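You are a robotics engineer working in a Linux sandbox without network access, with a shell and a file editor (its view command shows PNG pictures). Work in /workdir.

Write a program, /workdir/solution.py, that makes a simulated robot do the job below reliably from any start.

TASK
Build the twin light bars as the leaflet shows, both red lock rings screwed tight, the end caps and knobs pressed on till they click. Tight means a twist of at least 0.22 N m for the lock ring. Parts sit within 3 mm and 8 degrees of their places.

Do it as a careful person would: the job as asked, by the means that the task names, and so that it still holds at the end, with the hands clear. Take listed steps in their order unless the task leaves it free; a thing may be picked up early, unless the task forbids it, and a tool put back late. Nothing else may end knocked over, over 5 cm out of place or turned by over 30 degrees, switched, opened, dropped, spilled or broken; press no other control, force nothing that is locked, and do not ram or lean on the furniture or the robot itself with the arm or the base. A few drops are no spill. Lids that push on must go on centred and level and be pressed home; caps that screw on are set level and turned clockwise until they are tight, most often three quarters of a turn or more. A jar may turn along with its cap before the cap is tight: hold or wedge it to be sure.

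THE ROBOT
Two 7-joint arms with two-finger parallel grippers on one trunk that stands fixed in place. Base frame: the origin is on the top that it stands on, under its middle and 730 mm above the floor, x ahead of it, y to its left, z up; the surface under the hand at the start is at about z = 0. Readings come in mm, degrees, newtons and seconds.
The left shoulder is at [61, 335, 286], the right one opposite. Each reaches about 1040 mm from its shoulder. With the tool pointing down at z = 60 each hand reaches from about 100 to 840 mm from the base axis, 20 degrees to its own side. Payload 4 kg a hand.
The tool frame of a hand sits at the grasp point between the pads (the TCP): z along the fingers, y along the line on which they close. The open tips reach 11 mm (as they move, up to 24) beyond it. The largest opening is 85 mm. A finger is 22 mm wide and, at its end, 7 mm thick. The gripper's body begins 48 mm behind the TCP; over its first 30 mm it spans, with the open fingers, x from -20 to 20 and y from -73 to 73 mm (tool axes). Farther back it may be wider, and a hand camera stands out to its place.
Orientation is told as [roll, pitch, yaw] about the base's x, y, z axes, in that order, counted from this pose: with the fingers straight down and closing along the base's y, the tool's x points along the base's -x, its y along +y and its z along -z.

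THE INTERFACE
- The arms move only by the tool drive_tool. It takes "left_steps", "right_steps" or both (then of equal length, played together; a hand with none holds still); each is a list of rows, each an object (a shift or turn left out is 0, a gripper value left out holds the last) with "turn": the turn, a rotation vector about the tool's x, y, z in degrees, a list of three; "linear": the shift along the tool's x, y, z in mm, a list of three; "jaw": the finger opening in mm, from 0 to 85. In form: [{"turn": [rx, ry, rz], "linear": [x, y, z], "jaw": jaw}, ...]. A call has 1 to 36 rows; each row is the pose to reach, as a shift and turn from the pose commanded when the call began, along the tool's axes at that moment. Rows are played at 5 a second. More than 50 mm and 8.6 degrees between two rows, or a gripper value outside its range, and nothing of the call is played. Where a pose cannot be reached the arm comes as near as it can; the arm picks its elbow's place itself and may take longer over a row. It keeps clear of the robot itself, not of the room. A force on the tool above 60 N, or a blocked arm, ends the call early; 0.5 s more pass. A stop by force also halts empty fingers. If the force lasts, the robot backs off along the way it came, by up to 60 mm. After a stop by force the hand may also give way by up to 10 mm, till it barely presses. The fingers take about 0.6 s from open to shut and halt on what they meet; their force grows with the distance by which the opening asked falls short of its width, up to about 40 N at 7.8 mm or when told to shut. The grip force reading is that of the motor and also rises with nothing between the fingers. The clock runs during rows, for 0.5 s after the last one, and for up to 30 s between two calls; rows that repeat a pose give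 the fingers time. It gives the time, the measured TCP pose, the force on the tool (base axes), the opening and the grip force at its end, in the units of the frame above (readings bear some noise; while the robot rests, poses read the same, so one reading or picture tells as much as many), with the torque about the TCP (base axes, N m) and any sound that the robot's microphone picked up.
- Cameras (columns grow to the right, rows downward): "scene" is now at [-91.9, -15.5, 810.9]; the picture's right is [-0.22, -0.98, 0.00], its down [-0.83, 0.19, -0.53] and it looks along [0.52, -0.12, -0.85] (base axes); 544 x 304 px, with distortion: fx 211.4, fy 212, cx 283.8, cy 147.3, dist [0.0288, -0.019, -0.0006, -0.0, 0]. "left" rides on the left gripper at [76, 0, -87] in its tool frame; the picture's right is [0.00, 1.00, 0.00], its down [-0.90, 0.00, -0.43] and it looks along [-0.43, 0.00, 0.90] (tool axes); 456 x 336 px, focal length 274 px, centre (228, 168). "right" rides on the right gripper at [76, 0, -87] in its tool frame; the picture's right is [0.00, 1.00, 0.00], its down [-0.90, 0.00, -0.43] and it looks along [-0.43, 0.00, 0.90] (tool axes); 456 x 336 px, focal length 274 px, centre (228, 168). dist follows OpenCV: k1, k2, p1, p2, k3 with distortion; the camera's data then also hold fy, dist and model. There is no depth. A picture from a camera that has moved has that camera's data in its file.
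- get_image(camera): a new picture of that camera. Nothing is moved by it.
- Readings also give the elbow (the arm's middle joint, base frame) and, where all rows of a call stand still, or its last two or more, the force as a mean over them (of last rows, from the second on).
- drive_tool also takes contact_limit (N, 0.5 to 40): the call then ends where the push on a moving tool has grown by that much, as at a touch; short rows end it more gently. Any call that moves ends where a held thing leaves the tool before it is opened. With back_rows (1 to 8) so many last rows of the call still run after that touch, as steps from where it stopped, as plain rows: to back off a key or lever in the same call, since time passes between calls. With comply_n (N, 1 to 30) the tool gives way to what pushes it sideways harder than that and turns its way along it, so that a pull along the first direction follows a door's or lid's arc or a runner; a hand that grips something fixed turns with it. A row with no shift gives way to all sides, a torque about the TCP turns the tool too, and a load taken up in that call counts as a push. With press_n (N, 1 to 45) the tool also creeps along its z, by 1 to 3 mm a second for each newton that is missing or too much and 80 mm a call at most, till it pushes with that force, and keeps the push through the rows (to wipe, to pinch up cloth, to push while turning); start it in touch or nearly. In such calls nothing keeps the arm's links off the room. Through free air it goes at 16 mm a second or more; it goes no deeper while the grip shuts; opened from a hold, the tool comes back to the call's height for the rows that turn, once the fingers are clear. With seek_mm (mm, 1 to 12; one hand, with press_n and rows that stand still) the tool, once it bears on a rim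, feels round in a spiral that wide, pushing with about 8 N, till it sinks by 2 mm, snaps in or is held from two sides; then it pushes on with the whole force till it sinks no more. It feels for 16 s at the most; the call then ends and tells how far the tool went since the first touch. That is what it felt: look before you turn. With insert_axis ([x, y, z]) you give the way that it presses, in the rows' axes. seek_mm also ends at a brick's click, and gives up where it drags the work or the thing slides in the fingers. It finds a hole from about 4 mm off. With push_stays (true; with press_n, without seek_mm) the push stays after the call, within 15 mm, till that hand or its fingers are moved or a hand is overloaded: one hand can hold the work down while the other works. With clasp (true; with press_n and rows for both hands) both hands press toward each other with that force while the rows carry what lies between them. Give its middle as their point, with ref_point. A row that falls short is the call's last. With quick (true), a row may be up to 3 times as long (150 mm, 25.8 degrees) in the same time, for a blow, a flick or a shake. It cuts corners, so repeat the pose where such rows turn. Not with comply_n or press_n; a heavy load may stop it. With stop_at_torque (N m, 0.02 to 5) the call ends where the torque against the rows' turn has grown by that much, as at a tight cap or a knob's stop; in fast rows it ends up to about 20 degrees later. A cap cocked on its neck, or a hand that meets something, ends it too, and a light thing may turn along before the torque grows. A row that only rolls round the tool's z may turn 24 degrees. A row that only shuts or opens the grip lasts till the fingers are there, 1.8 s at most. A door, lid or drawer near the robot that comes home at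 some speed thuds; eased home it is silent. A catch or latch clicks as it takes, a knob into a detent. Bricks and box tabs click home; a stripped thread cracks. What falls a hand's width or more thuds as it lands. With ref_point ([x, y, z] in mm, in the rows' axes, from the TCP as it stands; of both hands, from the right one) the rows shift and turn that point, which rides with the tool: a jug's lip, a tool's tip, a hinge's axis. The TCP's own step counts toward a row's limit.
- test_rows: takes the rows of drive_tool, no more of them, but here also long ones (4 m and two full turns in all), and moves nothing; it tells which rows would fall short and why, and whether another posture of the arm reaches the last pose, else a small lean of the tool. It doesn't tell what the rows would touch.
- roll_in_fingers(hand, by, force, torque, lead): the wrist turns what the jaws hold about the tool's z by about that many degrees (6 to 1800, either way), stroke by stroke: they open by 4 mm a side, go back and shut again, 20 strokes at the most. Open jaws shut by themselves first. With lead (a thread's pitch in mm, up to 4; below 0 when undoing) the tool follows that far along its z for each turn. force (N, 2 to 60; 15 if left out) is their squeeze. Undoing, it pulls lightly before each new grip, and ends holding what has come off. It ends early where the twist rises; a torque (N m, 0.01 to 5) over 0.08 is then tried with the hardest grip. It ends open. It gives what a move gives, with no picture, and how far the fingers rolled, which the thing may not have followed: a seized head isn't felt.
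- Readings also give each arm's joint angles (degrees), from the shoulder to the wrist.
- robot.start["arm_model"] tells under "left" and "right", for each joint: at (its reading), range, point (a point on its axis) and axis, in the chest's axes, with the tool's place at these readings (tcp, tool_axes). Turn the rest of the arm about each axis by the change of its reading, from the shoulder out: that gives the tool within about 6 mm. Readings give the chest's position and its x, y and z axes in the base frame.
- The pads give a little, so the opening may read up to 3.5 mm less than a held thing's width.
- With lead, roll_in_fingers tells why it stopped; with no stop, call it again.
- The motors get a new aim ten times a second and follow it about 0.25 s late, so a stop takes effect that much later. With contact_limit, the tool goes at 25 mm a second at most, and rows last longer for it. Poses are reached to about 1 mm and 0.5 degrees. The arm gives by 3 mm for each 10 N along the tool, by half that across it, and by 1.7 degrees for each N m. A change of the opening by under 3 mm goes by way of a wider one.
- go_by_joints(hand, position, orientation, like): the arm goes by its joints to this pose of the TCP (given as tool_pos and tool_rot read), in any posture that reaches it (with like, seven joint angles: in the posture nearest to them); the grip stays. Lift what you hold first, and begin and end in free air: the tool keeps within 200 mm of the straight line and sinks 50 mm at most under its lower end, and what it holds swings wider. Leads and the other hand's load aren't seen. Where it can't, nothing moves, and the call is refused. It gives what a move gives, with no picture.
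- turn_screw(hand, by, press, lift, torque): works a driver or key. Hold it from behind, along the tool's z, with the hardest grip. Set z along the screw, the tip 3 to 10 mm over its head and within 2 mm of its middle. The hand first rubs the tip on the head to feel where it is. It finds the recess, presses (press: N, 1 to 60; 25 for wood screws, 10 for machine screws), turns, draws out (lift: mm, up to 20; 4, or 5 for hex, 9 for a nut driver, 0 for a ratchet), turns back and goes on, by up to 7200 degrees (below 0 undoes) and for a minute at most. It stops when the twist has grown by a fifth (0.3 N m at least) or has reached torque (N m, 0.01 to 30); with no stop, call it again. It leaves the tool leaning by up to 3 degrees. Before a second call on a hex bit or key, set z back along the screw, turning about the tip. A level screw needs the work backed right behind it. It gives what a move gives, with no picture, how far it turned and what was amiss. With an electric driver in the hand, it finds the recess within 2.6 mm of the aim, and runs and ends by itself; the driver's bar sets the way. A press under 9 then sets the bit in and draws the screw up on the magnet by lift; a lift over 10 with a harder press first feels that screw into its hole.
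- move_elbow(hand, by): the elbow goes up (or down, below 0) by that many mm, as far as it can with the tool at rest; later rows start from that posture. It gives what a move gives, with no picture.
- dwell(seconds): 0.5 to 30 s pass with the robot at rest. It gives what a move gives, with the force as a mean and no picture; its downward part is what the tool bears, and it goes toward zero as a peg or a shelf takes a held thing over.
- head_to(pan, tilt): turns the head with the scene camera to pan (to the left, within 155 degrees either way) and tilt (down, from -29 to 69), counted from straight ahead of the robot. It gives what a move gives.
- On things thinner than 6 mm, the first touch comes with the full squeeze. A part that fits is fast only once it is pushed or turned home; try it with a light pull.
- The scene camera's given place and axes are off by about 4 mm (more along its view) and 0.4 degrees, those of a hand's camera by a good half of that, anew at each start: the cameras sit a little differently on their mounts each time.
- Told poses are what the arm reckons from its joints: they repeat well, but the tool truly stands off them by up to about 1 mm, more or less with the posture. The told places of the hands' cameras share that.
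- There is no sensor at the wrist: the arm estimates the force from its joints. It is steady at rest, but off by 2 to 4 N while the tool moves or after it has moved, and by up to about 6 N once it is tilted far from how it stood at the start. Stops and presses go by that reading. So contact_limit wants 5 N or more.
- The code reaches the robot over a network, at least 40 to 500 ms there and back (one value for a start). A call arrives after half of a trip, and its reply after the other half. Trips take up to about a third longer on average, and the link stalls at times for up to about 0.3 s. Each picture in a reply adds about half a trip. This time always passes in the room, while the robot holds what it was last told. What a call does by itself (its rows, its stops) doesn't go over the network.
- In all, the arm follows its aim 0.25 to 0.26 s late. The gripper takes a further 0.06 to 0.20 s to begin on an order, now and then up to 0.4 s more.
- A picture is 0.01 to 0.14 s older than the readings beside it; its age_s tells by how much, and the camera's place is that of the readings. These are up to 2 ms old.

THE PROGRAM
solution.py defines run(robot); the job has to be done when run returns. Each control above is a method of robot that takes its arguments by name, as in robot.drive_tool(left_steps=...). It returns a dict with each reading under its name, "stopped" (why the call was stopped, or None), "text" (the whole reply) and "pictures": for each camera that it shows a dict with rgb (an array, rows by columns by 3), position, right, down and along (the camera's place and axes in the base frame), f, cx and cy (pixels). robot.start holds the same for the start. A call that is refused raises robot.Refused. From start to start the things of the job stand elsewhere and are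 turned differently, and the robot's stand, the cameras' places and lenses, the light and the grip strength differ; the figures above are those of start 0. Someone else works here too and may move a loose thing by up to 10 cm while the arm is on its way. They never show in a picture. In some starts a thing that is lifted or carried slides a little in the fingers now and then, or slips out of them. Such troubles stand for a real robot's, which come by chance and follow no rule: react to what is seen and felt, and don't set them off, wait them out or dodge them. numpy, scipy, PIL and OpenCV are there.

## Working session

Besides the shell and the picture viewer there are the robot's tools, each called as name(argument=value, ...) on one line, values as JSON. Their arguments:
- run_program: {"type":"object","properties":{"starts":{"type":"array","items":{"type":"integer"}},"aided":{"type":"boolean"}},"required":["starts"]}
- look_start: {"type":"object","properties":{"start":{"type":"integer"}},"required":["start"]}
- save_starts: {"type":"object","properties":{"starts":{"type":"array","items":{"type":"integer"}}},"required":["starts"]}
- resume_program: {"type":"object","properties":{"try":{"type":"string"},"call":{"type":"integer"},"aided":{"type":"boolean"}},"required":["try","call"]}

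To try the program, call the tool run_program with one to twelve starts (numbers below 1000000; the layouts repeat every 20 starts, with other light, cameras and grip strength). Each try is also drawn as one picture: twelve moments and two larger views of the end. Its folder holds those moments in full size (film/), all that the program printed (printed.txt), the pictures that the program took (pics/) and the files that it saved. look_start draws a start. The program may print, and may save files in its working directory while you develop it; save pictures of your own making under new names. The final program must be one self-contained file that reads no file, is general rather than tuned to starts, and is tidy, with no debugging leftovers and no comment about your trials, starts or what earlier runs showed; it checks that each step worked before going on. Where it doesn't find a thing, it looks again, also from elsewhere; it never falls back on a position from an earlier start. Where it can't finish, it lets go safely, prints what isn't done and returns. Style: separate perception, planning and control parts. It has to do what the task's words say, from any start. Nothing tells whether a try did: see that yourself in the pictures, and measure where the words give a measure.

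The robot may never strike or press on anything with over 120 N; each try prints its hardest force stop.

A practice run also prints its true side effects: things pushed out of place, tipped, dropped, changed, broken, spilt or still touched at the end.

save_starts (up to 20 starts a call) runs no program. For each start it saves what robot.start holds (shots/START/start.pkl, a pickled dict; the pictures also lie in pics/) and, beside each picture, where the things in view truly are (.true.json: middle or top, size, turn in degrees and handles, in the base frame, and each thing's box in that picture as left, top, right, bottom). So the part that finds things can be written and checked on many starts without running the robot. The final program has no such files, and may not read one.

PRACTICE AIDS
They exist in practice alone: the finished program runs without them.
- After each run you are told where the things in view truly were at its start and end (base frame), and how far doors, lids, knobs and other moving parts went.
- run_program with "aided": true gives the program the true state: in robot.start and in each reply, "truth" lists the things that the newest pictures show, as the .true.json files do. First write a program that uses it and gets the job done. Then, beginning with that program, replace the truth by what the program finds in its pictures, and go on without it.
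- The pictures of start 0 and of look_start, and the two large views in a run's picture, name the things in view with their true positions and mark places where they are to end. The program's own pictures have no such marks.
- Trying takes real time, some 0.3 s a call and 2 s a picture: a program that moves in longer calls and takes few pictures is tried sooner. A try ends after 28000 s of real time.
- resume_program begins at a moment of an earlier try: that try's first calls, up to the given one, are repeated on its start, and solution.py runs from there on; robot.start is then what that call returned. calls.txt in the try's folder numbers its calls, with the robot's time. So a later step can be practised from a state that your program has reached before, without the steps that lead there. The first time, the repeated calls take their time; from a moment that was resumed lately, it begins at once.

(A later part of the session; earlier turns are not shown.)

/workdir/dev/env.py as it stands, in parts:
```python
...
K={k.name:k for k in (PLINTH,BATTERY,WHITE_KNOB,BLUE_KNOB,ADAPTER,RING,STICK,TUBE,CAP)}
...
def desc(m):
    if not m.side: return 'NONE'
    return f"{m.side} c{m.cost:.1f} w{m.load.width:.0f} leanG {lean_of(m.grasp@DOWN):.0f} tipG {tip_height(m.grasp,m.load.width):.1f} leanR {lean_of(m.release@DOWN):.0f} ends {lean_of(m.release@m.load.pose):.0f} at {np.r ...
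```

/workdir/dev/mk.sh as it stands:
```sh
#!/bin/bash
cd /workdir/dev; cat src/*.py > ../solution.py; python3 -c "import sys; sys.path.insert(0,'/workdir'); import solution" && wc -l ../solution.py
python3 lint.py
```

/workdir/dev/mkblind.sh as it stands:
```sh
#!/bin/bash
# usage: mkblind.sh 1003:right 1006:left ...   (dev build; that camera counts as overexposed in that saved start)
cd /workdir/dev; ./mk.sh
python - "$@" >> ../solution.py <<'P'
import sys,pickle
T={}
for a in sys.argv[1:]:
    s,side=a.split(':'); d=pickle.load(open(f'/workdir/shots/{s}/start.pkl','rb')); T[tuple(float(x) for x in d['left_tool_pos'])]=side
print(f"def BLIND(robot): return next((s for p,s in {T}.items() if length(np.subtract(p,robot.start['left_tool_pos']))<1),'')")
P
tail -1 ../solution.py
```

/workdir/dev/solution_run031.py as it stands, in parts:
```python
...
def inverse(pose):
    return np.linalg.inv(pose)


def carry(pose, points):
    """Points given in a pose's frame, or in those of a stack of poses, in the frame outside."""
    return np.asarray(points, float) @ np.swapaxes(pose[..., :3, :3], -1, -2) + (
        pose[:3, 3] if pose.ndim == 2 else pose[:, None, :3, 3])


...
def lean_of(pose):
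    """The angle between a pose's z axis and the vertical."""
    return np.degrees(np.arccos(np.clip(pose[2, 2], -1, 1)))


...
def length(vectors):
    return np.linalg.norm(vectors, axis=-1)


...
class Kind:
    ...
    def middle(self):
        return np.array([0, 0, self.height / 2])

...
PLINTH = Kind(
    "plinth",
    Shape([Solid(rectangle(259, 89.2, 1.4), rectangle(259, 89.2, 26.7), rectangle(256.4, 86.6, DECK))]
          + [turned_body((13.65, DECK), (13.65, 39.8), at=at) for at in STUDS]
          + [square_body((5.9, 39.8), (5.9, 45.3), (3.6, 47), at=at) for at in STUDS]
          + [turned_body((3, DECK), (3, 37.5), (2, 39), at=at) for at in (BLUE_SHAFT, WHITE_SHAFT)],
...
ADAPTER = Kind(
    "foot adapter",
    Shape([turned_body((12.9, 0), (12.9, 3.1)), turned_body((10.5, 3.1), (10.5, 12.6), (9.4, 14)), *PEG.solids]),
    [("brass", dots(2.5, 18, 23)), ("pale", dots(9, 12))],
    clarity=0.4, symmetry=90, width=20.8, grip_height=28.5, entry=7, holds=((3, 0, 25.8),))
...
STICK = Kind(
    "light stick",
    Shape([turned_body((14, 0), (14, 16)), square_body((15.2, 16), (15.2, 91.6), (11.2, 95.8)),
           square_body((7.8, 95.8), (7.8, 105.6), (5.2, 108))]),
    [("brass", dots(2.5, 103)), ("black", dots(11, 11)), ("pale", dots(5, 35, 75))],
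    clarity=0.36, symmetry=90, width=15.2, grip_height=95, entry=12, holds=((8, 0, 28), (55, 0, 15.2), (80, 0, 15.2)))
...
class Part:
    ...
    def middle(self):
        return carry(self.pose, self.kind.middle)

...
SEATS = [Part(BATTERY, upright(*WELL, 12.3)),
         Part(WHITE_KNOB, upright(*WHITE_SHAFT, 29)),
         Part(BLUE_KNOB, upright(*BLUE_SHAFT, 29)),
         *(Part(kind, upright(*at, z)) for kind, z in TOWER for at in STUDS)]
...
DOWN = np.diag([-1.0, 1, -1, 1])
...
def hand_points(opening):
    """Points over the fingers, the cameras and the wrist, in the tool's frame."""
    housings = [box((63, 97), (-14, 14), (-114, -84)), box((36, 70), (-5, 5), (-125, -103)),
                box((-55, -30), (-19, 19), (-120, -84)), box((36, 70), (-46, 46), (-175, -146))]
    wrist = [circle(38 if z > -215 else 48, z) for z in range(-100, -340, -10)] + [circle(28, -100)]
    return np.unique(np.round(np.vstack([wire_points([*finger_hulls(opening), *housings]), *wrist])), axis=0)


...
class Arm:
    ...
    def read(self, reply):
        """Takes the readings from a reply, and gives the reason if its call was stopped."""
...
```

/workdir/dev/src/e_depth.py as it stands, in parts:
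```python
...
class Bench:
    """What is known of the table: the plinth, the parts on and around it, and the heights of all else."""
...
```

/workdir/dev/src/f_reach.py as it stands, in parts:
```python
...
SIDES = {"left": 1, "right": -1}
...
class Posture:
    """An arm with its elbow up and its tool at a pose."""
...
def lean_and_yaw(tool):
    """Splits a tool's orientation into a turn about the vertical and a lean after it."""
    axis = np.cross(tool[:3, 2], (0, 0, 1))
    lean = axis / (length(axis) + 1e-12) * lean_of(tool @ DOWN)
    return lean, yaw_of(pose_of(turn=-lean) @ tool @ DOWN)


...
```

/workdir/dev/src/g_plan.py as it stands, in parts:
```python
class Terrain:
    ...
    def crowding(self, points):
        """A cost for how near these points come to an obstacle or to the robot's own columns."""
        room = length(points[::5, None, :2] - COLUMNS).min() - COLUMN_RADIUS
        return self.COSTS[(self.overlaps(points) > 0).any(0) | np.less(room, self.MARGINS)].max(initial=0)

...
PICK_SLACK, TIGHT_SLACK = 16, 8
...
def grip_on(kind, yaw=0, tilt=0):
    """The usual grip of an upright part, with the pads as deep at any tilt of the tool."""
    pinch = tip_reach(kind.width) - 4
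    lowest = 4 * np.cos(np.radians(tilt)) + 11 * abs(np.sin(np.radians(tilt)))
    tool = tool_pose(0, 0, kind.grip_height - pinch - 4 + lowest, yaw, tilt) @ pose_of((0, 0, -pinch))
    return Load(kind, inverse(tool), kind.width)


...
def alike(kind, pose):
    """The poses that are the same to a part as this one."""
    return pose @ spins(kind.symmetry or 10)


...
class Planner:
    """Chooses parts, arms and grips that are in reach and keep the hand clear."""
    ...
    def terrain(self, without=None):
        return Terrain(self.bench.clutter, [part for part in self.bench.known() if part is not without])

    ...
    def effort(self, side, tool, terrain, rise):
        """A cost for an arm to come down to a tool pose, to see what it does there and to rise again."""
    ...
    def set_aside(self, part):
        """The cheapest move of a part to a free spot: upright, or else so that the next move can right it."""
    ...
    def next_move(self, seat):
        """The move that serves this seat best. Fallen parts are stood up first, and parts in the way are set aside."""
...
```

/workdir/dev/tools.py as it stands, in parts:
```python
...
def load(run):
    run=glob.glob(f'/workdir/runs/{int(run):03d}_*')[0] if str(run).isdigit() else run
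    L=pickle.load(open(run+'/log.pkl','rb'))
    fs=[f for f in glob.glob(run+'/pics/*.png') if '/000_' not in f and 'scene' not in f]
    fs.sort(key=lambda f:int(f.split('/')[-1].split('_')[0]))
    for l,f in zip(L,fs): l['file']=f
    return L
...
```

```bash
cd /workdir/dev; cat > tplan2.py <<'P'
exec(open('/workdir/dev/env.py').read())
for f in sorted(glob.glob('benches/*.pkl'),key=lambda f:int(f[-7:-4])%20)[int(sys.argv[1])::2]:
    pl,loose,cl,wa=pickle.load(open(f,'rb'))
    b=Bench(); b.plinth=Part(PLINTH,pl); b.loose=[Part(K[n],p) for n,p in loose]; b.clutter=cl; b.work_area=wa
    P=Planner(b); out=[]
    for seat in SEATS:
        P.tried.clear()
        for _ in range(4):
            m=P.next_move(seat)
            if m.side is None or m.seat: break
            out.append(f'aside({m.side} {m.part.kind.name} {m.cost:.0f})'); m.part.pose=m.release@m.load.pose
        if m.cost>14:
            seq=[]; saved=[(p,p.pose) for p in b.loose]; k=m
            for _ in range(8):
                if not k.side: seq.append('NONE'); break
                seq.append(f"{k.side[0]}{'' if k.seat else 'A:'+k.part.kind.name.split()[1]}{lean_and_yaw(k.grasp)[1]:.0f}/{lean_of(k.grasp@DOWN):.0f}c{k.cost:.0f}")
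                P.tried+=[(k.side,k.grasp)]
                if k.seat: P.tried+=[(k.side,k.release)]
                else: k.part.pose=k.release@k.load.pose
                k=P.next_move(seat)
                if k.cost<14: seq.append(f'ok{k.cost:.0f}'); break
            for p,q in saved: p.pose=q
            out.append(f'\n    {m.part.kind.name} {np.round(m.part.middle[:2])}: '+' '.join(seq))
        b.loose.remove(m.part); b.fitted.append(seat)
    print(int(f[-7:-4])%20,' '.join(out),flush=True)
P
(timeout 560 python tplan2.py 0 > /tmp/p0.txt 2>&1 &  timeout 560 python tplan2.py 1 > /tmp/p1.txt 2>&1; wait); cat /tmp/p0.txt /tmp/p1.txt
```

```text
0 
2 
4 
6 aside(left battery pack 39)
8 
10 
12 
14 
16 
    foot adapter [ 123. -393.]: r76/40c55 r76/40c85 r76/40c115 r76/40c175 ok10
Traceback (most recent call last):
  File "/workdir/dev/tplan2.py", line 23, in <module>
    out.append(f'\n    {m.part.kind.name} {np.round(m.part.middle[:2])}: '+' '.join(seq))
                        ^^^^^^^^^^^
AttributeError: 'NoneType' object has no attribute 'kind'
1 
3 
5 
7 
9 
11 
13 
15 
17 
Traceback (most recent call last):
  File "/workdir/dev/tplan2.py", line 23, in <module>
    out.append(f'\n    {m.part.kind.name} {np.round(m.part.middle[:2])}: '+' '.join(seq))
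                        ^^^^^^^^^^^
AttributeError: 'NoneType' object has no attribute 'kind'
```

```bash
cd /workdir/dev; python - <<'P'
import pickle,collections
for f in ('benches/030_start418.pkl','benches/031_start419.pkl'):
    pl,loose,cl,wa=pickle.load(open(f,'rb')); print(collections.Counter(n for n,p in loose))
P
sed -i 's/        if m.cost>14:/        if not m.side: out.append("NONE "+seat.kind.name); b.fitted.append(seat); continue\n        if m.cost>14:/; s/\[int(sys.argv\[1\])::2\]/[int(sys.argv[1])::2][int(sys.argv[2]):]/' tplan2.py
(timeout 560 python tplan2.py 0 9 > /tmp/p0.txt 2>&1 &  timeout 560 python tplan2.py 1 9 > /tmp/p1.txt 2>&1; wait); cat /tmp/p0.txt /tmp/p1.txt; cat ../runs/030_start418/printed.txt ../runs/031_start419/printed.txt
```

```text
Counter({'light stick': 4, 'diffuser tube': 4, 'lock ring': 2, 'foot adapter': 2, 'battery pack': 1, 'end cap': 1, 'blue knob': 1, 'white knob': 1})
Counter({'diffuser tube': 4, 'light stick': 3, 'lock ring': 2, 'foot adapter': 2, 'end cap': 2, 'battery pack': 1, 'blue knob': 1, 'white knob': 1})
18 NONE end cap
19 NONE light stick
Setback: the white knob is not where it was.
Setback: no end cap is found within reach.
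The twin light bars are built.
Setback: the lock ring is not where it was.
Setback: the light stick has slid in the fingers.
The twin light bars are built.
```

```bash
cd /workdir/dev; ./mkblind.sh 1016:right 1036:left 1006:right 1003:right
```

```text
1965 ../solution.py
unused: ['time']
long: [1950, 1958, 1960]
def BLIND(robot): return next((s for p,s in {(542.2, 35.4, 314.0): 'right', (449.9, 95.8, 286.3): 'left', (430.1, 162.9, 262.4): 'right', (540.5, 57.6, 297.8): 'right'}.items() if length(np.subtract(p,robot.start['left_tool_pos']))<1),'')
```

run_program(starts=[1016,1036,1056,1006,1003], aided=true)

```text
start 1016: the program ran to its end; ended at 1082 s after 556 calls; force stops 0; side effects: none; picture: runs/040_start1016/film.png
truly, at the start (base frame, mm): light bar plinth middle [345.0, -110.0, 24.0], turned -90.0 degrees; foot adapter middle [253.0, -16.0, 13.0], turned -114.0 degrees; light stick middle [228.0, -228.0, 54.0], turned 69.0 degrees; diffuser tube middle [147.0, 68.0, 39.0], turned 168.0 degrees; light stick middle [391.0, 87.0, 54.0], turned -164.0 degrees; diffuser tube middle [234.0, 99.0, 39.0], turned 167.0 degrees; light stick middle [179.0, -411.0, 54.0], turned -76.0 degrees; diffuser tube middle [301.0, -329.0, 39.0], turned -69.0 degrees; light stick middle [443.0, -267.0, 54.0], turned -125.0 degrees; diffuser tube middle [358.0, -410.0, 39.0], turned 166.0 degrees; battery pack middle [434.0, -114.0, 15.0], turned 106.0 degrees; lock ring middle [151.0, 186.0, 8.0], turned -50.0 degrees; end cap middle [308.0, 66.0, 10.0], turned -99.0 degrees; blue knob middle [183.0, -215.0, 8.0], turned -96.0 degrees; lock ring middle [451.0, -383.0, 8.0], turned -29.0 degrees; end cap middle [537.0, -332.0, 10.0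], turned 40.0 degrees
truly, at the end (base frame, mm): light bar plinth middle [345.0, -110.0, 24.0], turned -90.0 degrees; light stick middle [345.0, -205.0, 108.0], turned 90.0 degrees; diffuser tube middle [346.0, -205.0, 109.0], turned 178.0 degrees; light stick middle [345.0, -15.0, 108.0], turned -179.0 degrees; diffuser tube middle [346.0, -15.0, 109.0], turned 168.0 degrees; diffuser tube middle [345.0, -15.0, 205.0], turned 2.0 degrees; light stick middle [346.0, -205.0, 204.0], turned -179.0 degrees; diffuser tube middle [345.0, -205.0, 205.0], turned 176.0 degrees; battery pack middle [362.0, -110.0, 27.0], turned 90.0 degrees; lock ring middle [345.0, -15.0, 39.0], turned -46.0 degrees; end cap middle [346.0, -15.0, 256.0], turned 151.0 degrees; blue knob middle [320.0, -82.0, 37.0], turned -65.0 degrees; lock ring middle [345.0, -205.0, 39.0], turned -44.0 degrees; end cap middle [346.0, -205.0, 256.0], turned 95.0 degrees; white knob middle [320.0, -138.0, 37.0], turned 93.0 degrees; side grip middle [490.0, 400.0, 45.0], turned -90.0 degrees
Setback: the right camera is overexposed.
The twin light bars are built.

start 1036: the program ran to its end; ended at 1231 s after 643 calls; force stops 0; side effects: none; picture: runs/040_start1036/film.png
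truly, at the start (base frame, mm): light bar plinth middle [345.0, -110.0, 24.0], turned -90.0 degrees; foot adapter middle [253.0, -16.0, 13.0], turned -114.0 degrees; light stick middle [228.0, -228.0, 54.0], turned 69.0 degrees; diffuser tube middle [147.0, 68.0, 39.0], turned 168.0 degrees; light stick middle [391.0, 87.0, 54.0], turned -164.0 degrees; diffuser tube middle [234.0, 99.0, 39.0], turned 167.0 degrees; light stick middle [179.0, -411.0, 54.0], turned -76.0 degrees; diffuser tube middle [301.0, -329.0, 39.0], turned -69.0 degrees; light stick middle [443.0, -267.0, 54.0], turned -125.0 degrees; diffuser tube middle [358.0, -410.0, 39.0], turned 166.0 degrees; battery pack middle [434.0, -114.0, 15.0], turned 106.0 degrees; lock ring middle [151.0, 186.0, 8.0], turned -50.0 degrees; end cap middle [308.0, 66.0, 10.0], turned -99.0 degrees; blue knob middle [183.0, -215.0, 8.0], turned -96.0 degrees; lock ring middle [451.0, -383.0, 8.0], turned -29.0 degrees; end cap middle [537.0, -332.0, 10.0], turned 40.0 degrees
truly, at the end (base frame, mm): light bar plinth middle [345.0, -110.0, 24.0], turned -90.0 degrees; foot adapter middle [345.0, -15.0, 53.0], turned -90.0 degrees; light stick middle [345.0, -15.0, 204.0], turned 90.0 degrees; diffuser tube middle [345.0, -15.0, 205.0], turned -109.0 degrees; diffuser tube middle [345.0, -14.0, 109.0], turned 155.0 degrees; light stick middle [345.0, -205.0, 204.0], turned 0.0 degrees; diffuser tube middle [346.0, -205.0, 205.0], turned -49.0 degrees; light stick middle [345.0, -205.0, 108.0], turned -180.0 degrees; diffuser tube middle [345.0, -205.0, 109.0], turned -164.0 degrees; battery pack middle [362.0, -110.0, 27.0], turned 90.0 degrees; lock ring middle [345.0, -15.0, 39.0], turned -96.0 degrees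; end cap middle [345.0, -15.0, 256.0], turned -108.0 degrees; blue knob middle [320.0, -82.0, 37.0], turned -45.0 degrees; lock ring middle [345.0, -205.0, 39.0], turned -15.0 degrees; end cap middle [345.0, -205.0, 256.0], turned 150.0 degrees; white knob middle [320.0, -138.0, 37.0], turned -8.0 degrees
Setback: the left camera is overexposed.
Setback: the right arm fell short.
Setback: the right arm fell short.
Setback: the right arm fell short.
Setback: the right arm fell short.
The twin light bars are built.

start 1056: the program ran to its end; ended at 883 s after 424 calls; force stops 0; side effects: none; picture: runs/040_start1056/film.png
truly, at the start (base frame, mm): light bar plinth middle [345.0, -110.0, 24.0], turned -90.0 degrees; foot adapter middle [253.0, -16.0, 13.0], turned -114.0 degrees; light stick middle [228.0, -228.0, 54.0], turned 69.0 degrees; diffuser tube middle [147.0, 68.0, 39.0], turned 168.0 degrees; light stick middle [391.0, 87.0, 54.0], turned -164.0 degrees; diffuser tube middle [234.0, 99.0, 39.0], turned 167.0 degrees; light stick middle [179.0, -411.0, 54.0], turned -76.0 degrees; diffuser tube middle [301.0, -329.0, 39.0], turned -69.0 degrees; light stick middle [443.0, -268.0, 54.0], turned -125.0 degrees; diffuser tube middle [358.0, -411.0, 39.0], turned 166.0 degrees; battery pack middle [434.0, -114.0, 15.0], turned 106.0 degrees; lock ring middle [151.0, 186.0, 8.0], turned -51.0 degrees; end cap middle [308.0, 66.0, 10.0], turned -99.0 degrees; blue knob middle [183.0, -215.0, 8.0], turned -96.0 degrees; lock ring middle [451.0, -383.0, 8.0], turned -29.0 degrees; end cap middle [537.0, -332.0, 10.0], turned 40.0 degrees
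truly, at the end (base frame, mm): light bar plinth middle [345.0, -110.0, 24.0], turned -90.0 degrees; light stick middle [345.0, -15.0, 204.0], turned 90.0 degrees; diffuser tube middle [346.0, -15.0, 205.0], turned 137.0 degrees; light stick middle [345.0, -15.0, 108.0], turned -179.0 degrees; diffuser tube middle [345.0, -15.0, 109.0], turned 147.0 degrees; diffuser tube middle [345.0, -204.0, 205.0], turned -49.0 degrees; diffuser tube middle [345.0, -204.0, 109.0], turned -154.0 degrees; battery pack middle [362.0, -110.0, 27.0], turned 90.0 degrees; lock ring middle [345.0, -15.0, 39.0], turned -98.0 degrees; end cap middle [345.0, -15.0, 256.0], turned -109.0 degrees; blue knob middle [320.0, -82.0, 37.0], turned -75.0 degrees; lock ring middle [345.0, -205.0, 39.0], turned -14.0 degrees; end cap middle [346.0, -205.0, 256.0], turned -30.0 degrees; white knob middle [320.0, -138.0, 37.0], turned -8.0 degrees; side grip middle [490.0, 400.0, 45.0], turned -90.0 degrees; video lamp middle [412.0, 390.0, 26.0], turned -90.0 degrees
The twin light bars are built.

start 1006: the program ran to its end; ended at 1053 s after 529 calls; force stops 0; side effects: none; picture: runs/040_start1006/film.png
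truly, at the start (base frame, mm): light bar plinth middle [263.0, -36.0, 24.0], turned -79.0 degrees; foot adapter middle [369.0, -72.0, 13.0], turned 27.0 degrees; light stick middle [243.0, 177.0, 54.0], turned -65.0 degrees; diffuser tube middle [435.0, 264.0, 39.0], turned 75.0 degrees; light stick middle [215.0, 278.0, 54.0], turned -143.0 degrees; diffuser tube middle [148.0, 46.0, 39.0], turned 81.0 degrees; foot adapter middle [442.0, -250.0, 13.0], turned 76.0 degrees; light stick middle [391.0, 37.0, 54.0], turned 69.0 degrees; diffuser tube middle [385.0, -166.0, 39.0], turned -25.0 degrees; light stick middle [135.0, -113.0, 54.0], turned 89.0 degrees; diffuser tube middle [252.0, -362.0, 39.0], turned 120.0 degrees; battery pack middle [43.0, -213.0, 15.0], turned 96.0 degrees; lock ring middle [112.0, 192.0, 8.0], turned 161.0 degrees; end cap middle [418.0, 129.0, 10.0], turned 160.0 degrees; blue knob middle [448.0, 24.0, 8.0], turned 89.0 degrees; lock ring middle [154.0, -175.0, 8.0], turned 86.0 degrees
truly, at the end (base frame, mm): light bar plinth middle [263.0, -35.0, 24.0], turned -79.0 degrees; light stick middle [245.0, 57.0, 204.0], turned -79.0 degrees; diffuser tube middle [244.0, 58.0, 205.0], turned 26.0 degrees; diffuser tube middle [245.0, 57.0, 109.0], turned 92.0 degrees; light stick middle [245.0, 57.0, 108.0], turned 10.0 degrees; diffuser tube middle [282.0, -128.0, 109.0], turned -32.0 degrees; diffuser tube middle [282.0, -129.0, 205.0], turned 122.0 degrees; battery pack middle [280.0, -32.0, 27.0], turned -79.0 degrees; lock ring middle [282.0, -129.0, 39.0], turned 129.0 degrees; end cap middle [245.0, 57.0, 256.0], turned 141.0 degrees; blue knob middle [233.0, -13.0, 37.0], turned -89.0 degrees; lock ring middle [244.0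, 58.0, 39.0], turned -136.0 degrees; end cap middle [282.0, -128.0, 256.0], turned 154.0 degrees; white knob middle [244.0, -68.0, 37.0], turned -133.0 degrees; side grip middle [440.0, 500.0, 45.0], turned -90.0 degrees; side grip middle [440.0, 438.0, 45.0], turned -90.0 degrees
Setback: the right camera is overexposed.
The twin light bars are built.

start 1003: the program ran to its end; ended at 1217 s after 616 calls; force stops 0; side effects: none; picture: runs/040_start1003/film.png
truly, at the start (base frame, mm): light bar plinth middle [348.0, -97.0, 24.0], turned -91.0 degrees; foot adapter middle [231.0, 152.0, 13.0], turned 164.0 degrees; light stick middle [483.0, -156.0, 54.0], turned -31.0 degrees; diffuser tube middle [429.0, 63.0, 39.0], turned -8.0 degrees; light stick middle [144.0, -9.0, 54.0], turned -48.0 degrees; diffuser tube middle [486.0, -18.0, 39.0], turned -176.0 degrees; foot adapter middle [440.0, -278.0, 13.0], turned 61.0 degrees; light stick middle [435.0, -143.0, 54.0], turned -1.0 degrees; diffuser tube middle [257.0, -167.0, 39.0], turned 71.0 degrees; light stick middle [403.0, -419.0, 54.0], turned 60.0 degrees; diffuser tube middle [204.0, -249.0, 39.0], turned -165.0 degrees; battery pack middle [99.0, 84.0, 15.0], turned 99.0 degrees; lock ring middle [220.0, 81.0, 8.0], turned -133.0 degrees; end cap middle [211.0, -52.0, 10.0], turned 112.0 degrees; blue knob middle [484.0, -219.0, 8.0], turned -174.0 degrees; lock ring middle [275.0, -333.0, 8.0], turned -40.0 degrees
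truly, at the end (base frame, mm): light bar plinth middle [348.0, -97.0, 24.0], turned -91.0 degrees; light stick middle [350.0, -2.0, 204.0], turned -91.0 degrees; diffuser tube middle [349.0, -2.0, 109.0], turned -19.0 degrees; light stick middle [349.0, -2.0, 108.0], turned -92.0 degrees; diffuser tube middle [350.0, -2.0, 205.0], turned 172.0 degrees; light stick middle [345.0, -192.0, 108.0], turned -91.0 degrees; diffuser tube middle [345.0, -192.0, 109.0], turned 79.0 degrees; light stick middle [345.0, -192.0, 204.0], turned 88.0 degrees; diffuser tube middle [345.0, -191.0, 205.0], turned -147.0 degrees; battery pack middle [365.0, -97.0, 27.0], turned 89.0 degrees; lock ring middle [350.0, -2.0, 39.0], turned -141.0 degrees; end cap middle [350.0, -2.0, 256.0], turned 131.0 degrees; blue knob middle [323.0, -69.0, 37.0], turned -104.0 degrees; lock ring middle [346.0, -192.0, 39.0], turned -48.0 degrees; end cap middle [345.0, -192.0, 256.0], turned -27.0 degrees; white knob middle [322.0, -125.0, 37.0], turned 138.0 degrees
Setback: the right camera is overexposed.
Setback: the blue knob is not where it was.
Setback: the end cap is not down on its seat.
The twin light bars are built.
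```

```bash
cd /workdir; grep -B7 -A2 "SETBACK the right arm fell" runs/040_start1036/notes.txt | cut -c1-330 | head -60; echo ......; grep -B14 -A22 "SETBACK the end cap is not down" runs/040_start1003/notes.txt | cut -c1-220
```

```text
    113 short [ 349.2 -210.1   96.7] [-34.5 -20.3   0. ] -59.48004179542187 [ 328.1 -229.1   92.1] [  82.3  119.5  149.5  135.2  -63.6  117.5 -175.3] ['right hand out of reach, approached as far as the arm can: row 5 (row 5: joint 6, 7 at its end (1 is at the shoulder); short by 4.0 mm and 2.0 degrees)', "right joints allow a tu
    113 short [ 380. -470.  396.] [ 0. -0.  0.] -119.99999999999999 [ 389.9 -295.9  201.9] [  57.5   92.8  149.8  125.4  -60.2  117.4 -175.4] ['right hand out of reach, approached as far as the arm can: row 6 (row 6: joint 6, 7 at its end (1 is at the shoulder); short by 11.0 mm and 2.0 degrees)', "right joints allow a turn abou
    113 short [ 389.9 -295.9  396. ] [-17.9 -12.8   0. ] -73.14001862032441 [ 389.3 -298.2  290.8] [  57.1   80.8  153.1  114.4  -53.7  118.  -174.8] ['right hand out of reach, approached as far as the arm can: row 7 (row 7: joint 6, 7 at its end (1 is at the shoulder); short by 16.0 mm and 0.0 degrees)', "right joints allow a t
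    113 unwind refused [  57.1   80.8  153.1  114.4  -53.7  118.  -174.8]
    113 unwind refused [  49.5   84.9  161.1  114.4  -59.1   87.7 -169.1]
    113 unwind refused [  40.8   87.7  169.7  114.4  -68.9   53.9 -162.4]
    113 short [ 349.2 -210.1   96.7] [-34.5 -20.3   0. ] -59.48004179542187 [ 294.3 -390.1  726.9] [  43.9   95.1  175.3  113.1  -48.9   37.9 -175.2] ['right hand out of reach, approached as far as the arm can: row 4 (row 4: joint 3, 7 at its end (1 is at the shoulder); short by 11.0 mm and 2.0 degrees)', "right joints allow a t
    113 SETBACK the right arm fell short
    113 short [203.8 -76.5  69.7] [-34.8  19.7   0. ] -119.5620225559703 [ 292.  -386.3  717.9] [  44.9   95.8  175.8  113.4  -47.9   39.4 -174.8] ['right hand out of reach, approached as far as the arm can: row 2 (row 2: joint 3, 7 at its end (1 is at the shoulder); short by 22.0 mm and 3.0 degrees)', "right joints allow a turn
    113 short [ 380. -470.  396.] [ 0. -0.  0.] -119.99999999999999 [ 292.2 -388.9  714.5] [  45.4   95.5  175.7  113.3  -47.7   40.4 -174.9] ['right hand out of reach, approached as far as the arm can: row 2 (row 2: joint 3, 7 at its end (1 is at the shoulder); short by 16.0 mm and 6.0 degrees)', "right joints allow a turn abou
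    113 unwind refused [  45.4   95.5  175.7  113.3  -47.7   40.4 -174.9]
    113 short [ 276.6 -273.9  815. ] [-144.9   44.3    0. ] -122.27421187513706 [ 289.1 -374.1  729.6] [  45.7   95.9  175.5  113.2  -46.4   36.5 -175.5] ['right hand out of reach, approached as far as the arm can: row 2 (row 2: joint 3, 7 at its end (1 is at the shoulder); short by 23.0 mm and 4.0 degrees)', "right joints allow
    113 unwind refused [  45.7   95.9  175.5  113.2  -46.4   36.5 -175.5]
    113 short [ 279.6 -264.5  817.1] [-146.2   45.5    0. ] -122.15908263686045 [ 285.2 -352.8  748.1] [  46.3   96.4  175.1  113.9  -45.9   30.4 -175.1] ['right hand out of reach, approached as far as the arm can: row 2 (row 2: joint 3, 7 at its end (1 is at the shoulder); short by 11.0 mm and 2.0 degrees)', "right joints allow
    113 unwind refused [  46.3   96.4  175.1  113.9  -45.9   30.4 -175.1]
    113 short [203.8 -76.5  69.7] [-34.8  19.7   0. ] -119.56202255597032 [ 277.4 -254.1  806.6] [  47.    97.6  175.6  114.1  -45.5   10.5 -175. ] ['right hand out of reach, approached as far as the arm can: row 2 (row 2: joint 3, 7 at its end (1 is at the shoulder); short by 21.0 mm and 4.0 degrees)', "right joints allow a tur
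    113 SETBACK the right arm fell short
    113 short [197.4 -74.8  69.7] [-40.   -0.3   0. ] -89.56202255597037 [ 275.9 -254.5  801.3] [  47.7   98.1  175.8  114.4  -45.1   11.6 -174.4] ['right hand out of reach, approached as far as the arm can: row 2 (row 2: joint 3, 7 at its end (1 is at the shoulder); short by 27.0 mm and 4.0 degrees)', "right joints allow a turn
    113 short [ 380. -470.  396.] [ 0. -0.  0.] -119.99999999999997 [ 275.6 -256.1  798.8] [  48.    98.3  175.7  114.5  -45.    12.2 -174.2] ['right hand out of reach, approached as far as the arm can: row 2 (row 2: joint 3, 7 at its end (1 is at the shoulder); short by 21.0 mm and 7.0 degrees)', "right joints allow a turn abou
    113 unwind refused [  48.    98.3  175.7  114.5  -45.    12.2 -174.1]
    113 unwind refused [  48.8   98.2  174.6  114.7  -46.4    2.1 -172.4]
    113 unwind refused [  49.7   98.   173.8  114.6  -46.3    0.2 -171.9]
    113 short [197.4 -74.8  69.7] [-40.   -0.3   0. ] -89.56202255597037 [ 233.  -131.2  372. ] [  96.8   93.1  114.7   82.4 -175.2 -117.5  -63.3] ['right hand out of reach, approached as far as the arm can: row 16 (row 16: joint 5, 6 at its end (1 is at the shoulder); short by 22.0 mm and 4.0 degrees)', "right joints allow a tu
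    113 SETBACK the right arm fell short
    113 short [ 158.8 -156.5   69.7] [-34.8  19.7   0. ] -119.5620225559703 [ 232.1 -132.5  369.2] [  97.3   91.9  113.    82.8 -175.3 -117.5  -65.5] ['right hand out of reach, approached as far as the arm can: row 2 (row 2: joint 5, 6 at its end (1 is at the shoulder); short by 27.0 mm and 5.0 degrees)', "right joints allow a t
    113 short [ 380. -470.  396.] [ 0. -0.  0.] -119.99999999999999 [ 389.6 -453.2  394.4] [  -6.1    4.4   10.5   86.2 -175.1  -88.9 -102.1] ['right hand out of reach, approached as far as the arm can: row 17 (row 17: joint 5 at its end (1 is at the shoulder); short by 19.0 mm and 6.0 degrees)', "right joints allow a turn about
    113 unwind refused [  -6.     4.4   10.6   86.  -175.1  -89.1 -102.1]
    113 unwind refused [  -7.8    4.6    8.8   85.8 -176.   -44.4 -101.9]
    113 unwind refused [ -16.4    4.8   -0.6   85.6 -175.7  -12.8 -101.8]
    113 short [ 158.8 -156.5   69.7] [-34.8  19.7   0. ] -119.56202255597032 [ 204.3 -184.7  157.7] [  67.4   26.4   13.5  117.6 -175.4  -70.4 -175.4] ['right hand out of reach, approached as far as the arm can: row 6 (row 6: joint 5, 7 at its end (1 is at the shoulder); short by 9.0 mm and 1.0 degrees)', "right joints allow a t
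    113 SETBACK the right arm fell short
    114 held [0.7 0.1] 0.32
    114 inspect foot adapter [ 152.5 -167.5   13. ] right 4
......
    202 seated end cap [-0.2  0.2  0. ] 0.5 0.8
    202 STEP end cap 1110.0
    202 plan end cap to seat left 10.2 27.6 [ 435.  -329.3   29.4] [-30.   0.   0.] 90 [ 341.5 -184.6  275.4] [-26.3 -14.4   0. ] 119 ends at lean 0
    203 locate end cap [ 434.5 -338.     0. ] [-0.5  0.9] 0 0.95 0.88
    204 locate end cap [ 434.4 -338.1    0. ] [-0.1 -0.1] 0 0.95 0.87
    204 grip [-0.3  0.1 -0.2] 28.1 [ 32.9  73.6 -53.4  62.   50.1  38.5  10.8]
    205 held [0.1 0.1] 0.7
    205 plinth [-0.2  1. ] -91.39 0.68
    205 tower [-0.1  0.5] 0.75
    206 held [-0.2  0.1] 0.81
    206 over [ 0.  -0.6]
    206 reply stopped in row 17 (left hand): the force on the tool changed by as much as was asked; the comma ['snap'] [ 0.2 -1.5  0.9]
    206 push 0.1 ['snap']
    207 seated end cap [ 0.   0.2 -1.1] 0.06 0.92
    207 SETBACK the end cap is not down on its seat
    221 review plinth [ 0.3 -0.4] 0.54
    222 plinth [-0.   0.2] -91.41 0.71
    222 seated end cap [-0.2  0.1 -0.6] 0.48 0.76
    223 plinth [0.2 0. ] -91.42 0.7
    223 seated end cap [-0.2  0.1 -0.6] 0.48 0.77
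    224 seated end cap [-0.3  0.  -0.7] 0.48 0.76
```

```bash
cd /workdir/dev; cat > t23.py <<'P'
exec(open('/workdir/dev/env.py').read())
pl,loose,cl,wa=pickle.load(open('benches/031_start416.pkl','rb'))
b=Bench(); b.plinth=Part(PLINTH,pl); b.loose=[Part(K[n],p) for n,p in loose]; b.clutter=cl; b.work_area=wa
P=Planner(b)
for seat in SEATS[:4]:
    m=P.next_move(seat); b.loose.remove(m.part); b.fitted.append(seat)
seat=SEATS[4]
def show():
    part=[p for p in b.loose if p.kind is ADAPTER][0]; T=P.terrain(without=part); o=[]
    for tilt,yaw,side in product(range(-60,61,10),range(0,90,15),SIDES):
        load=grip_on(ADAPTER,yaw,tilt)
        for g in alike(ADAPTER,part.pose)@inverse(load.pose):
            e=P.effort(side,g,T,130)
            if e<np.inf:
                c=T.crowding(carry(g,hand_points(ADAPTER.width+PICK_SLACK))); q=Posture(side,g)
                if c<np.inf: o.append((round(e+c,1),side,tilt,round(lean_and_yaw(g)[1]),round(e,1),c,round(q.span),round(q.lead),round(q.bearing),round(q.bend)))
    for x in sorted(o)[:14]: print(*x)
    print(desc(P.next_move(seat)), '|', desc(P.set_aside(part)))
show()
st=min((p for p in b.loose if p.kind is STICK),key=lambda p:length(p.middle[:2]-(179,-411)))
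print(desc(P.set_aside(st))); b.loose.remove(st); show()
P
python t23.py; grep -h -A8 "plan foot adapter to seat right [0-9.]* 20.8 \[ 1[12]" ../runs/*_start{16,116,1016,1036,1056}/notes.txt 2>/dev/null | grep -v "^--" | grep " grip \|short " | grep -v "test" | cut -c1-200 | head -20
```

```text
18.4 right -60 76 0.4 18.0 355 366 91 55
18.4 right -60 91 0.4 18.0 370 365 79 58
42.3 right -50 76 0.3 42.0 313 335 90 45
42.5 right -60 61 0.5 42.0 338 367 104 52
43.2 right -40 76 1.2 42.0 269 301 88 34
100.3 right -50 91 0.3 100.0 327 334 78 48
100.4 right -50 61 0.4 100.0 295 337 102 42
100.6 right -40 91 0.6 100.0 283 300 77 37
right c55.1 w21 leanG 40 tipG 4.8 leanR 40 ends 0 at [ 346. -205.   40.] | NONE
right c9.9 w15 leanG 30 tipG 42.6 leanR 30 ends 0 at [220.   0.   0.]
0.3 right -50 121 0.3 0.0 344 334 56 51
0.3 right -50 136 0.3 0.0 346 334 45 51
0.3 right -50 151 0.3 0.0 344 334 34 51
0.3 right -40 136 0.3 0.0 301 300 45 40
0.3 right -40 151 0.3 0.0 299 300 34 40
0.4 right -60 121 0.4 0.0 387 365 56 61
0.4 right -60 136 0.4 0.0 389 365 45 62
0.4 right -60 151 0.4 0.0 386 365 33 61
0.8 right -50 166 0.3 0.5 337 334 22 50
0.8 right -40 121 0.3 0.5 299 300 55 40
0.9 right -60 106 0.4 0.5 380 365 68 60
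0.9 right -60 166 0.4 0.5 379 365 22 60
1.8 right -50 106 0.3 1.5 338 334 67 50
1.8 right -40 106 0.3 1.5 293 300 66 39
right c12.1 w21 leanG 40 tipG 4.8 leanR 40 ends 0 at [ 346. -205.   40.] | NONE
    129 grip [ 1.   0.4 -0.8] 20.7 [-88.6  45.6   0.1 140.6 -19.4  34.1   2.9]
    129 short [ 380. -470.  370.] [ 0. -0.  0.] -119.99999999999999 [ 360.5 -390.   312.2] [  40.5   67.4  146.   112.6  -48.   117.4 -175.3] ['right hand out of reach, approached as far as the arm ca
    129 short [ 360.5 -390.   370. ] [-7.6 -7.1  0. ] -91.52729322413245 [ 358.3 -391.   318.2] [  40.5   66.7  146.4  111.9  -47.4  117.6 -175.2] ['right hand out of reach, approached as far as the a
    239 grip [-0.1 -0.1 -0.2] 20.8 [-106.1   49.2  -23.8  139.8    8.1   32.3  -29.6]
    239 short [ 321.3 -232.9   90.5] [-27.2 -20.5   0. ] -43.26046421129335 [ 320.5 -228.4   91.5] [  95.   101.5  128.2  140.3  -66.5   93.6 -165. ] ["right hand out of reach, approached as far as th
    239 short [ 380. -470.  396.] [ 0. -0.  0.] -119.99999999999999 [ 360.4 -396.6  301.3] [  38.5   68.1  144.5  113.5  -48.5  117.5 -175.2] ['right hand out of reach, approached as far as the arm ca
    239 short [ 360.4 -396.6  396. ] [-6.7 -6.2  0. ] -93.03637907482192 [ 359.  -396.6  307.9] [  38.6   67.4  144.9  112.7  -47.9  117.7 -175.2] ['right hand out of reach, approached as far as the a
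    148 grip [ 0.4 -0.5 -0.3] 20.7 [-117.4   54.3  -37.6  139.8   25.    35.2  -50.7]
    114 grip [ 0.8 -0.6 -1.2] 15.2 [-81.9  38.1 -35.7 134.8  12.1  41.7 -37.7]
    113 grip [-0.2  0.1 -0.2] 20.9 [-92.3  46.   -3.3 140.7 -16.5  33.1  -0.7]
    113 short [ 349.2 -210.1   96.7] [-34.5 -20.3   0. ] -59.48004179542187 [ 328.1 -229.1   92.1] [  82.3  119.5  149.5  135.2  -63.6  117.5 -175.3] ['right hand out of reach, approached as far as th
    113 short [ 380. -470.  396.] [ 0. -0.  0.] -119.99999999999999 [ 389.9 -295.9  201.9] [  57.5   92.8  149.8  125.4  -60.2  117.4 -175.4] ['right hand out of reach, approached as far as the arm ca
    113 short [ 389.9 -295.9  396. ] [-17.9 -12.8   0. ] -73.14001862032441 [ 389.3 -298.2  290.8] [  57.1   80.8  153.1  114.4  -53.7  118.  -174.8] ['right hand out of reach, approached as far as th
    71 grip [ 0.1 -0.7  0.3] 20.8 [-106.9   49.   -23.2  140.     7.1   32.1  -28.8]
```

```bash
cd /workdir; for r in $(ls -d runs/0[2-4]*); do if [ -f $r/notes.txt ]; then a=$(grep -c "[0-9] short \[" $r/notes.txt); b=$(grep -c "unwind refused" $r/notes.txt); c=$(grep -c "would fall short" $r/notes.txt); echo -n "${r:5}: s$a u$b t$c | "; fi; done; echo; echo; for r in runs/02[689]* runs/03[01]*; do echo -n "${r:5}: j$(grep -c go_by_joints $r/calls.txt) t$(grep -c test_rows $r/calls.txt) | "; done; head -c 600 runs/031_start416/calls.txt
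```

```text
020_start9: s0 u0 t1 | 021_start0: s15 u0 t14 | 021_start17: s5 u0 t3 | 021_start2: s0 u0 t3 | 021_start4: s6 u0 t5 | 021_start5: s33 u0 t0 | 021_start6: s0 u0 t0 | 021_start7: s0 u0 t0 | 022_start1: s0 u0 t4 | 022_start12: s0 u0 t2 | 022_start13: s0 u0 t5 | 022_start14: s0 u0 t4 | 022_start15: s2 u0 t3 | 022_start3: s1 u0 t3 | 022_start5: s0 u0 t1 | 023_start10: s0 u0 t0 | 023_start11: s0 u0 t1 | 023_start14: s3 u0 t5 | 023_start16: s5 u0 t3 | 023_start18: s0 u0 t2 | 023_start19: s2 u0 t0 | 023_start8: s1 u0 t6 | 024_start8: s0 u2 t0 | 025_start100: s0 u0 t1 | 025_start101: s0 u0 t2 | 025_start102: s0 u0 t2 | 025_start103: s0 u0 t0 | 025_start104: s0 u0 t1 | 025_start105: s0 u0 t0 | 025_start106: s0 u0 t0 | 025_start107: s0 u0 t1 | 027_start109: s0 u0 t1 | 027_start111: s0 u0 t4 | 027_start116: s7 u0 t7 | 027_start117: s17 u0 t0 | 027_start118: s9 u0 t1 | 027_start119: s4 u0 t7 | 038_start1003: s0 u0 t1 | 038_start1006: s0 u0 t200 | 038_start1016: s0 u0 t2 | 038_start1019: s0 u0 t0 | 038_start1031: s0 u0 t0 | 038_start1069: s0 u0 t1 | 038_start411: s0 u0 t2 | 039_start1003: s0 u0 t1 | 039_start1006: s0 u0 t7 | 039_start1016: s0 u0 t200 | 039_start1018: s0 u0 t2 | 039_start1019: s5 u0 t3 | 039_start411: s0 u0 t1 | 040_start1003: s0 u0 t1 | 040_start1006: s0 u0 t2 | 040_start1016: s0 u0 t3 | 040_start1036: s15 u12 t1 | 040_start1056: s0 u0 t1 | 

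026_start208: j5 t20 | 026_start209: j8 t18 | 026_start210: j2 t18 | 026_start211: j6 t20 | 026_start212: j13 t20 | 026_start213: j3 t18 | 026_start214: j7 t17 | 026_start215: j8 t21 | 028_start300: j5 t18 | 028_start301: j7 t18 | 028_start302: j7 t19 | 028_start316: j7 t20 | 028_start317: j8 t18 | 028_start318: j13 t23 | 028_start319: j8 t18 | 029_start303: j5 t19 | 029_start304: j6 t18 | 029_start305: j9 t17 | 029_start306: j9 t29 | 029_start307: j10 t20 | 029_start312: j8 t18 | 029_start315: j8 t19 | 030_start404: j5 t19 | 030_start406: j8 t22 | 030_start408: j5 t18 | 030_start409: j11 t21 | 030_start410: j4 t17 | 030_start417: j5 t17 | 030_start418: j9 t18 | 031_start400: j5 t18 | 031_start405: j9 t18 | 031_start411: j66 t13 | 031_start413: j9 t25 | 031_start414: j6 t19 | 031_start416: j5 t20 | 031_start419: j6 t19 | 1 4.2 s drive_tool
2 9.4 s go_by_joints
3 16.6 s drive_tool
4 23.2 s go_by_joints
5 25.9 s drive_tool
6 26.0 s get_image
7 27.8 s drive_tool
8 28.0 s get_image
9 29.8 s drive_tool
10 30.0 s get_image
11 32.6 s drive_tool
12 32.8 s get_image
13 34.6 s drive_tool
14 34.8 s get_image
15 36.5 s drive_tool
16 36.7 s get_image
17 39.9 s drive_tool
18 40.1 s get_image
19 41.9 s drive_tool
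20 42.0 s get_image
21 43.8 s drive_tool
22 44.0 s get_image
23 46.9 s drive_tool
24 47.0 s get_image
25 48.8 s drive_tool
26 49.0 s get_image
27 50.8 s drive_tool
28 51.0 s get_image
29 53.4 s drive_tool
30 53.6 s 
```

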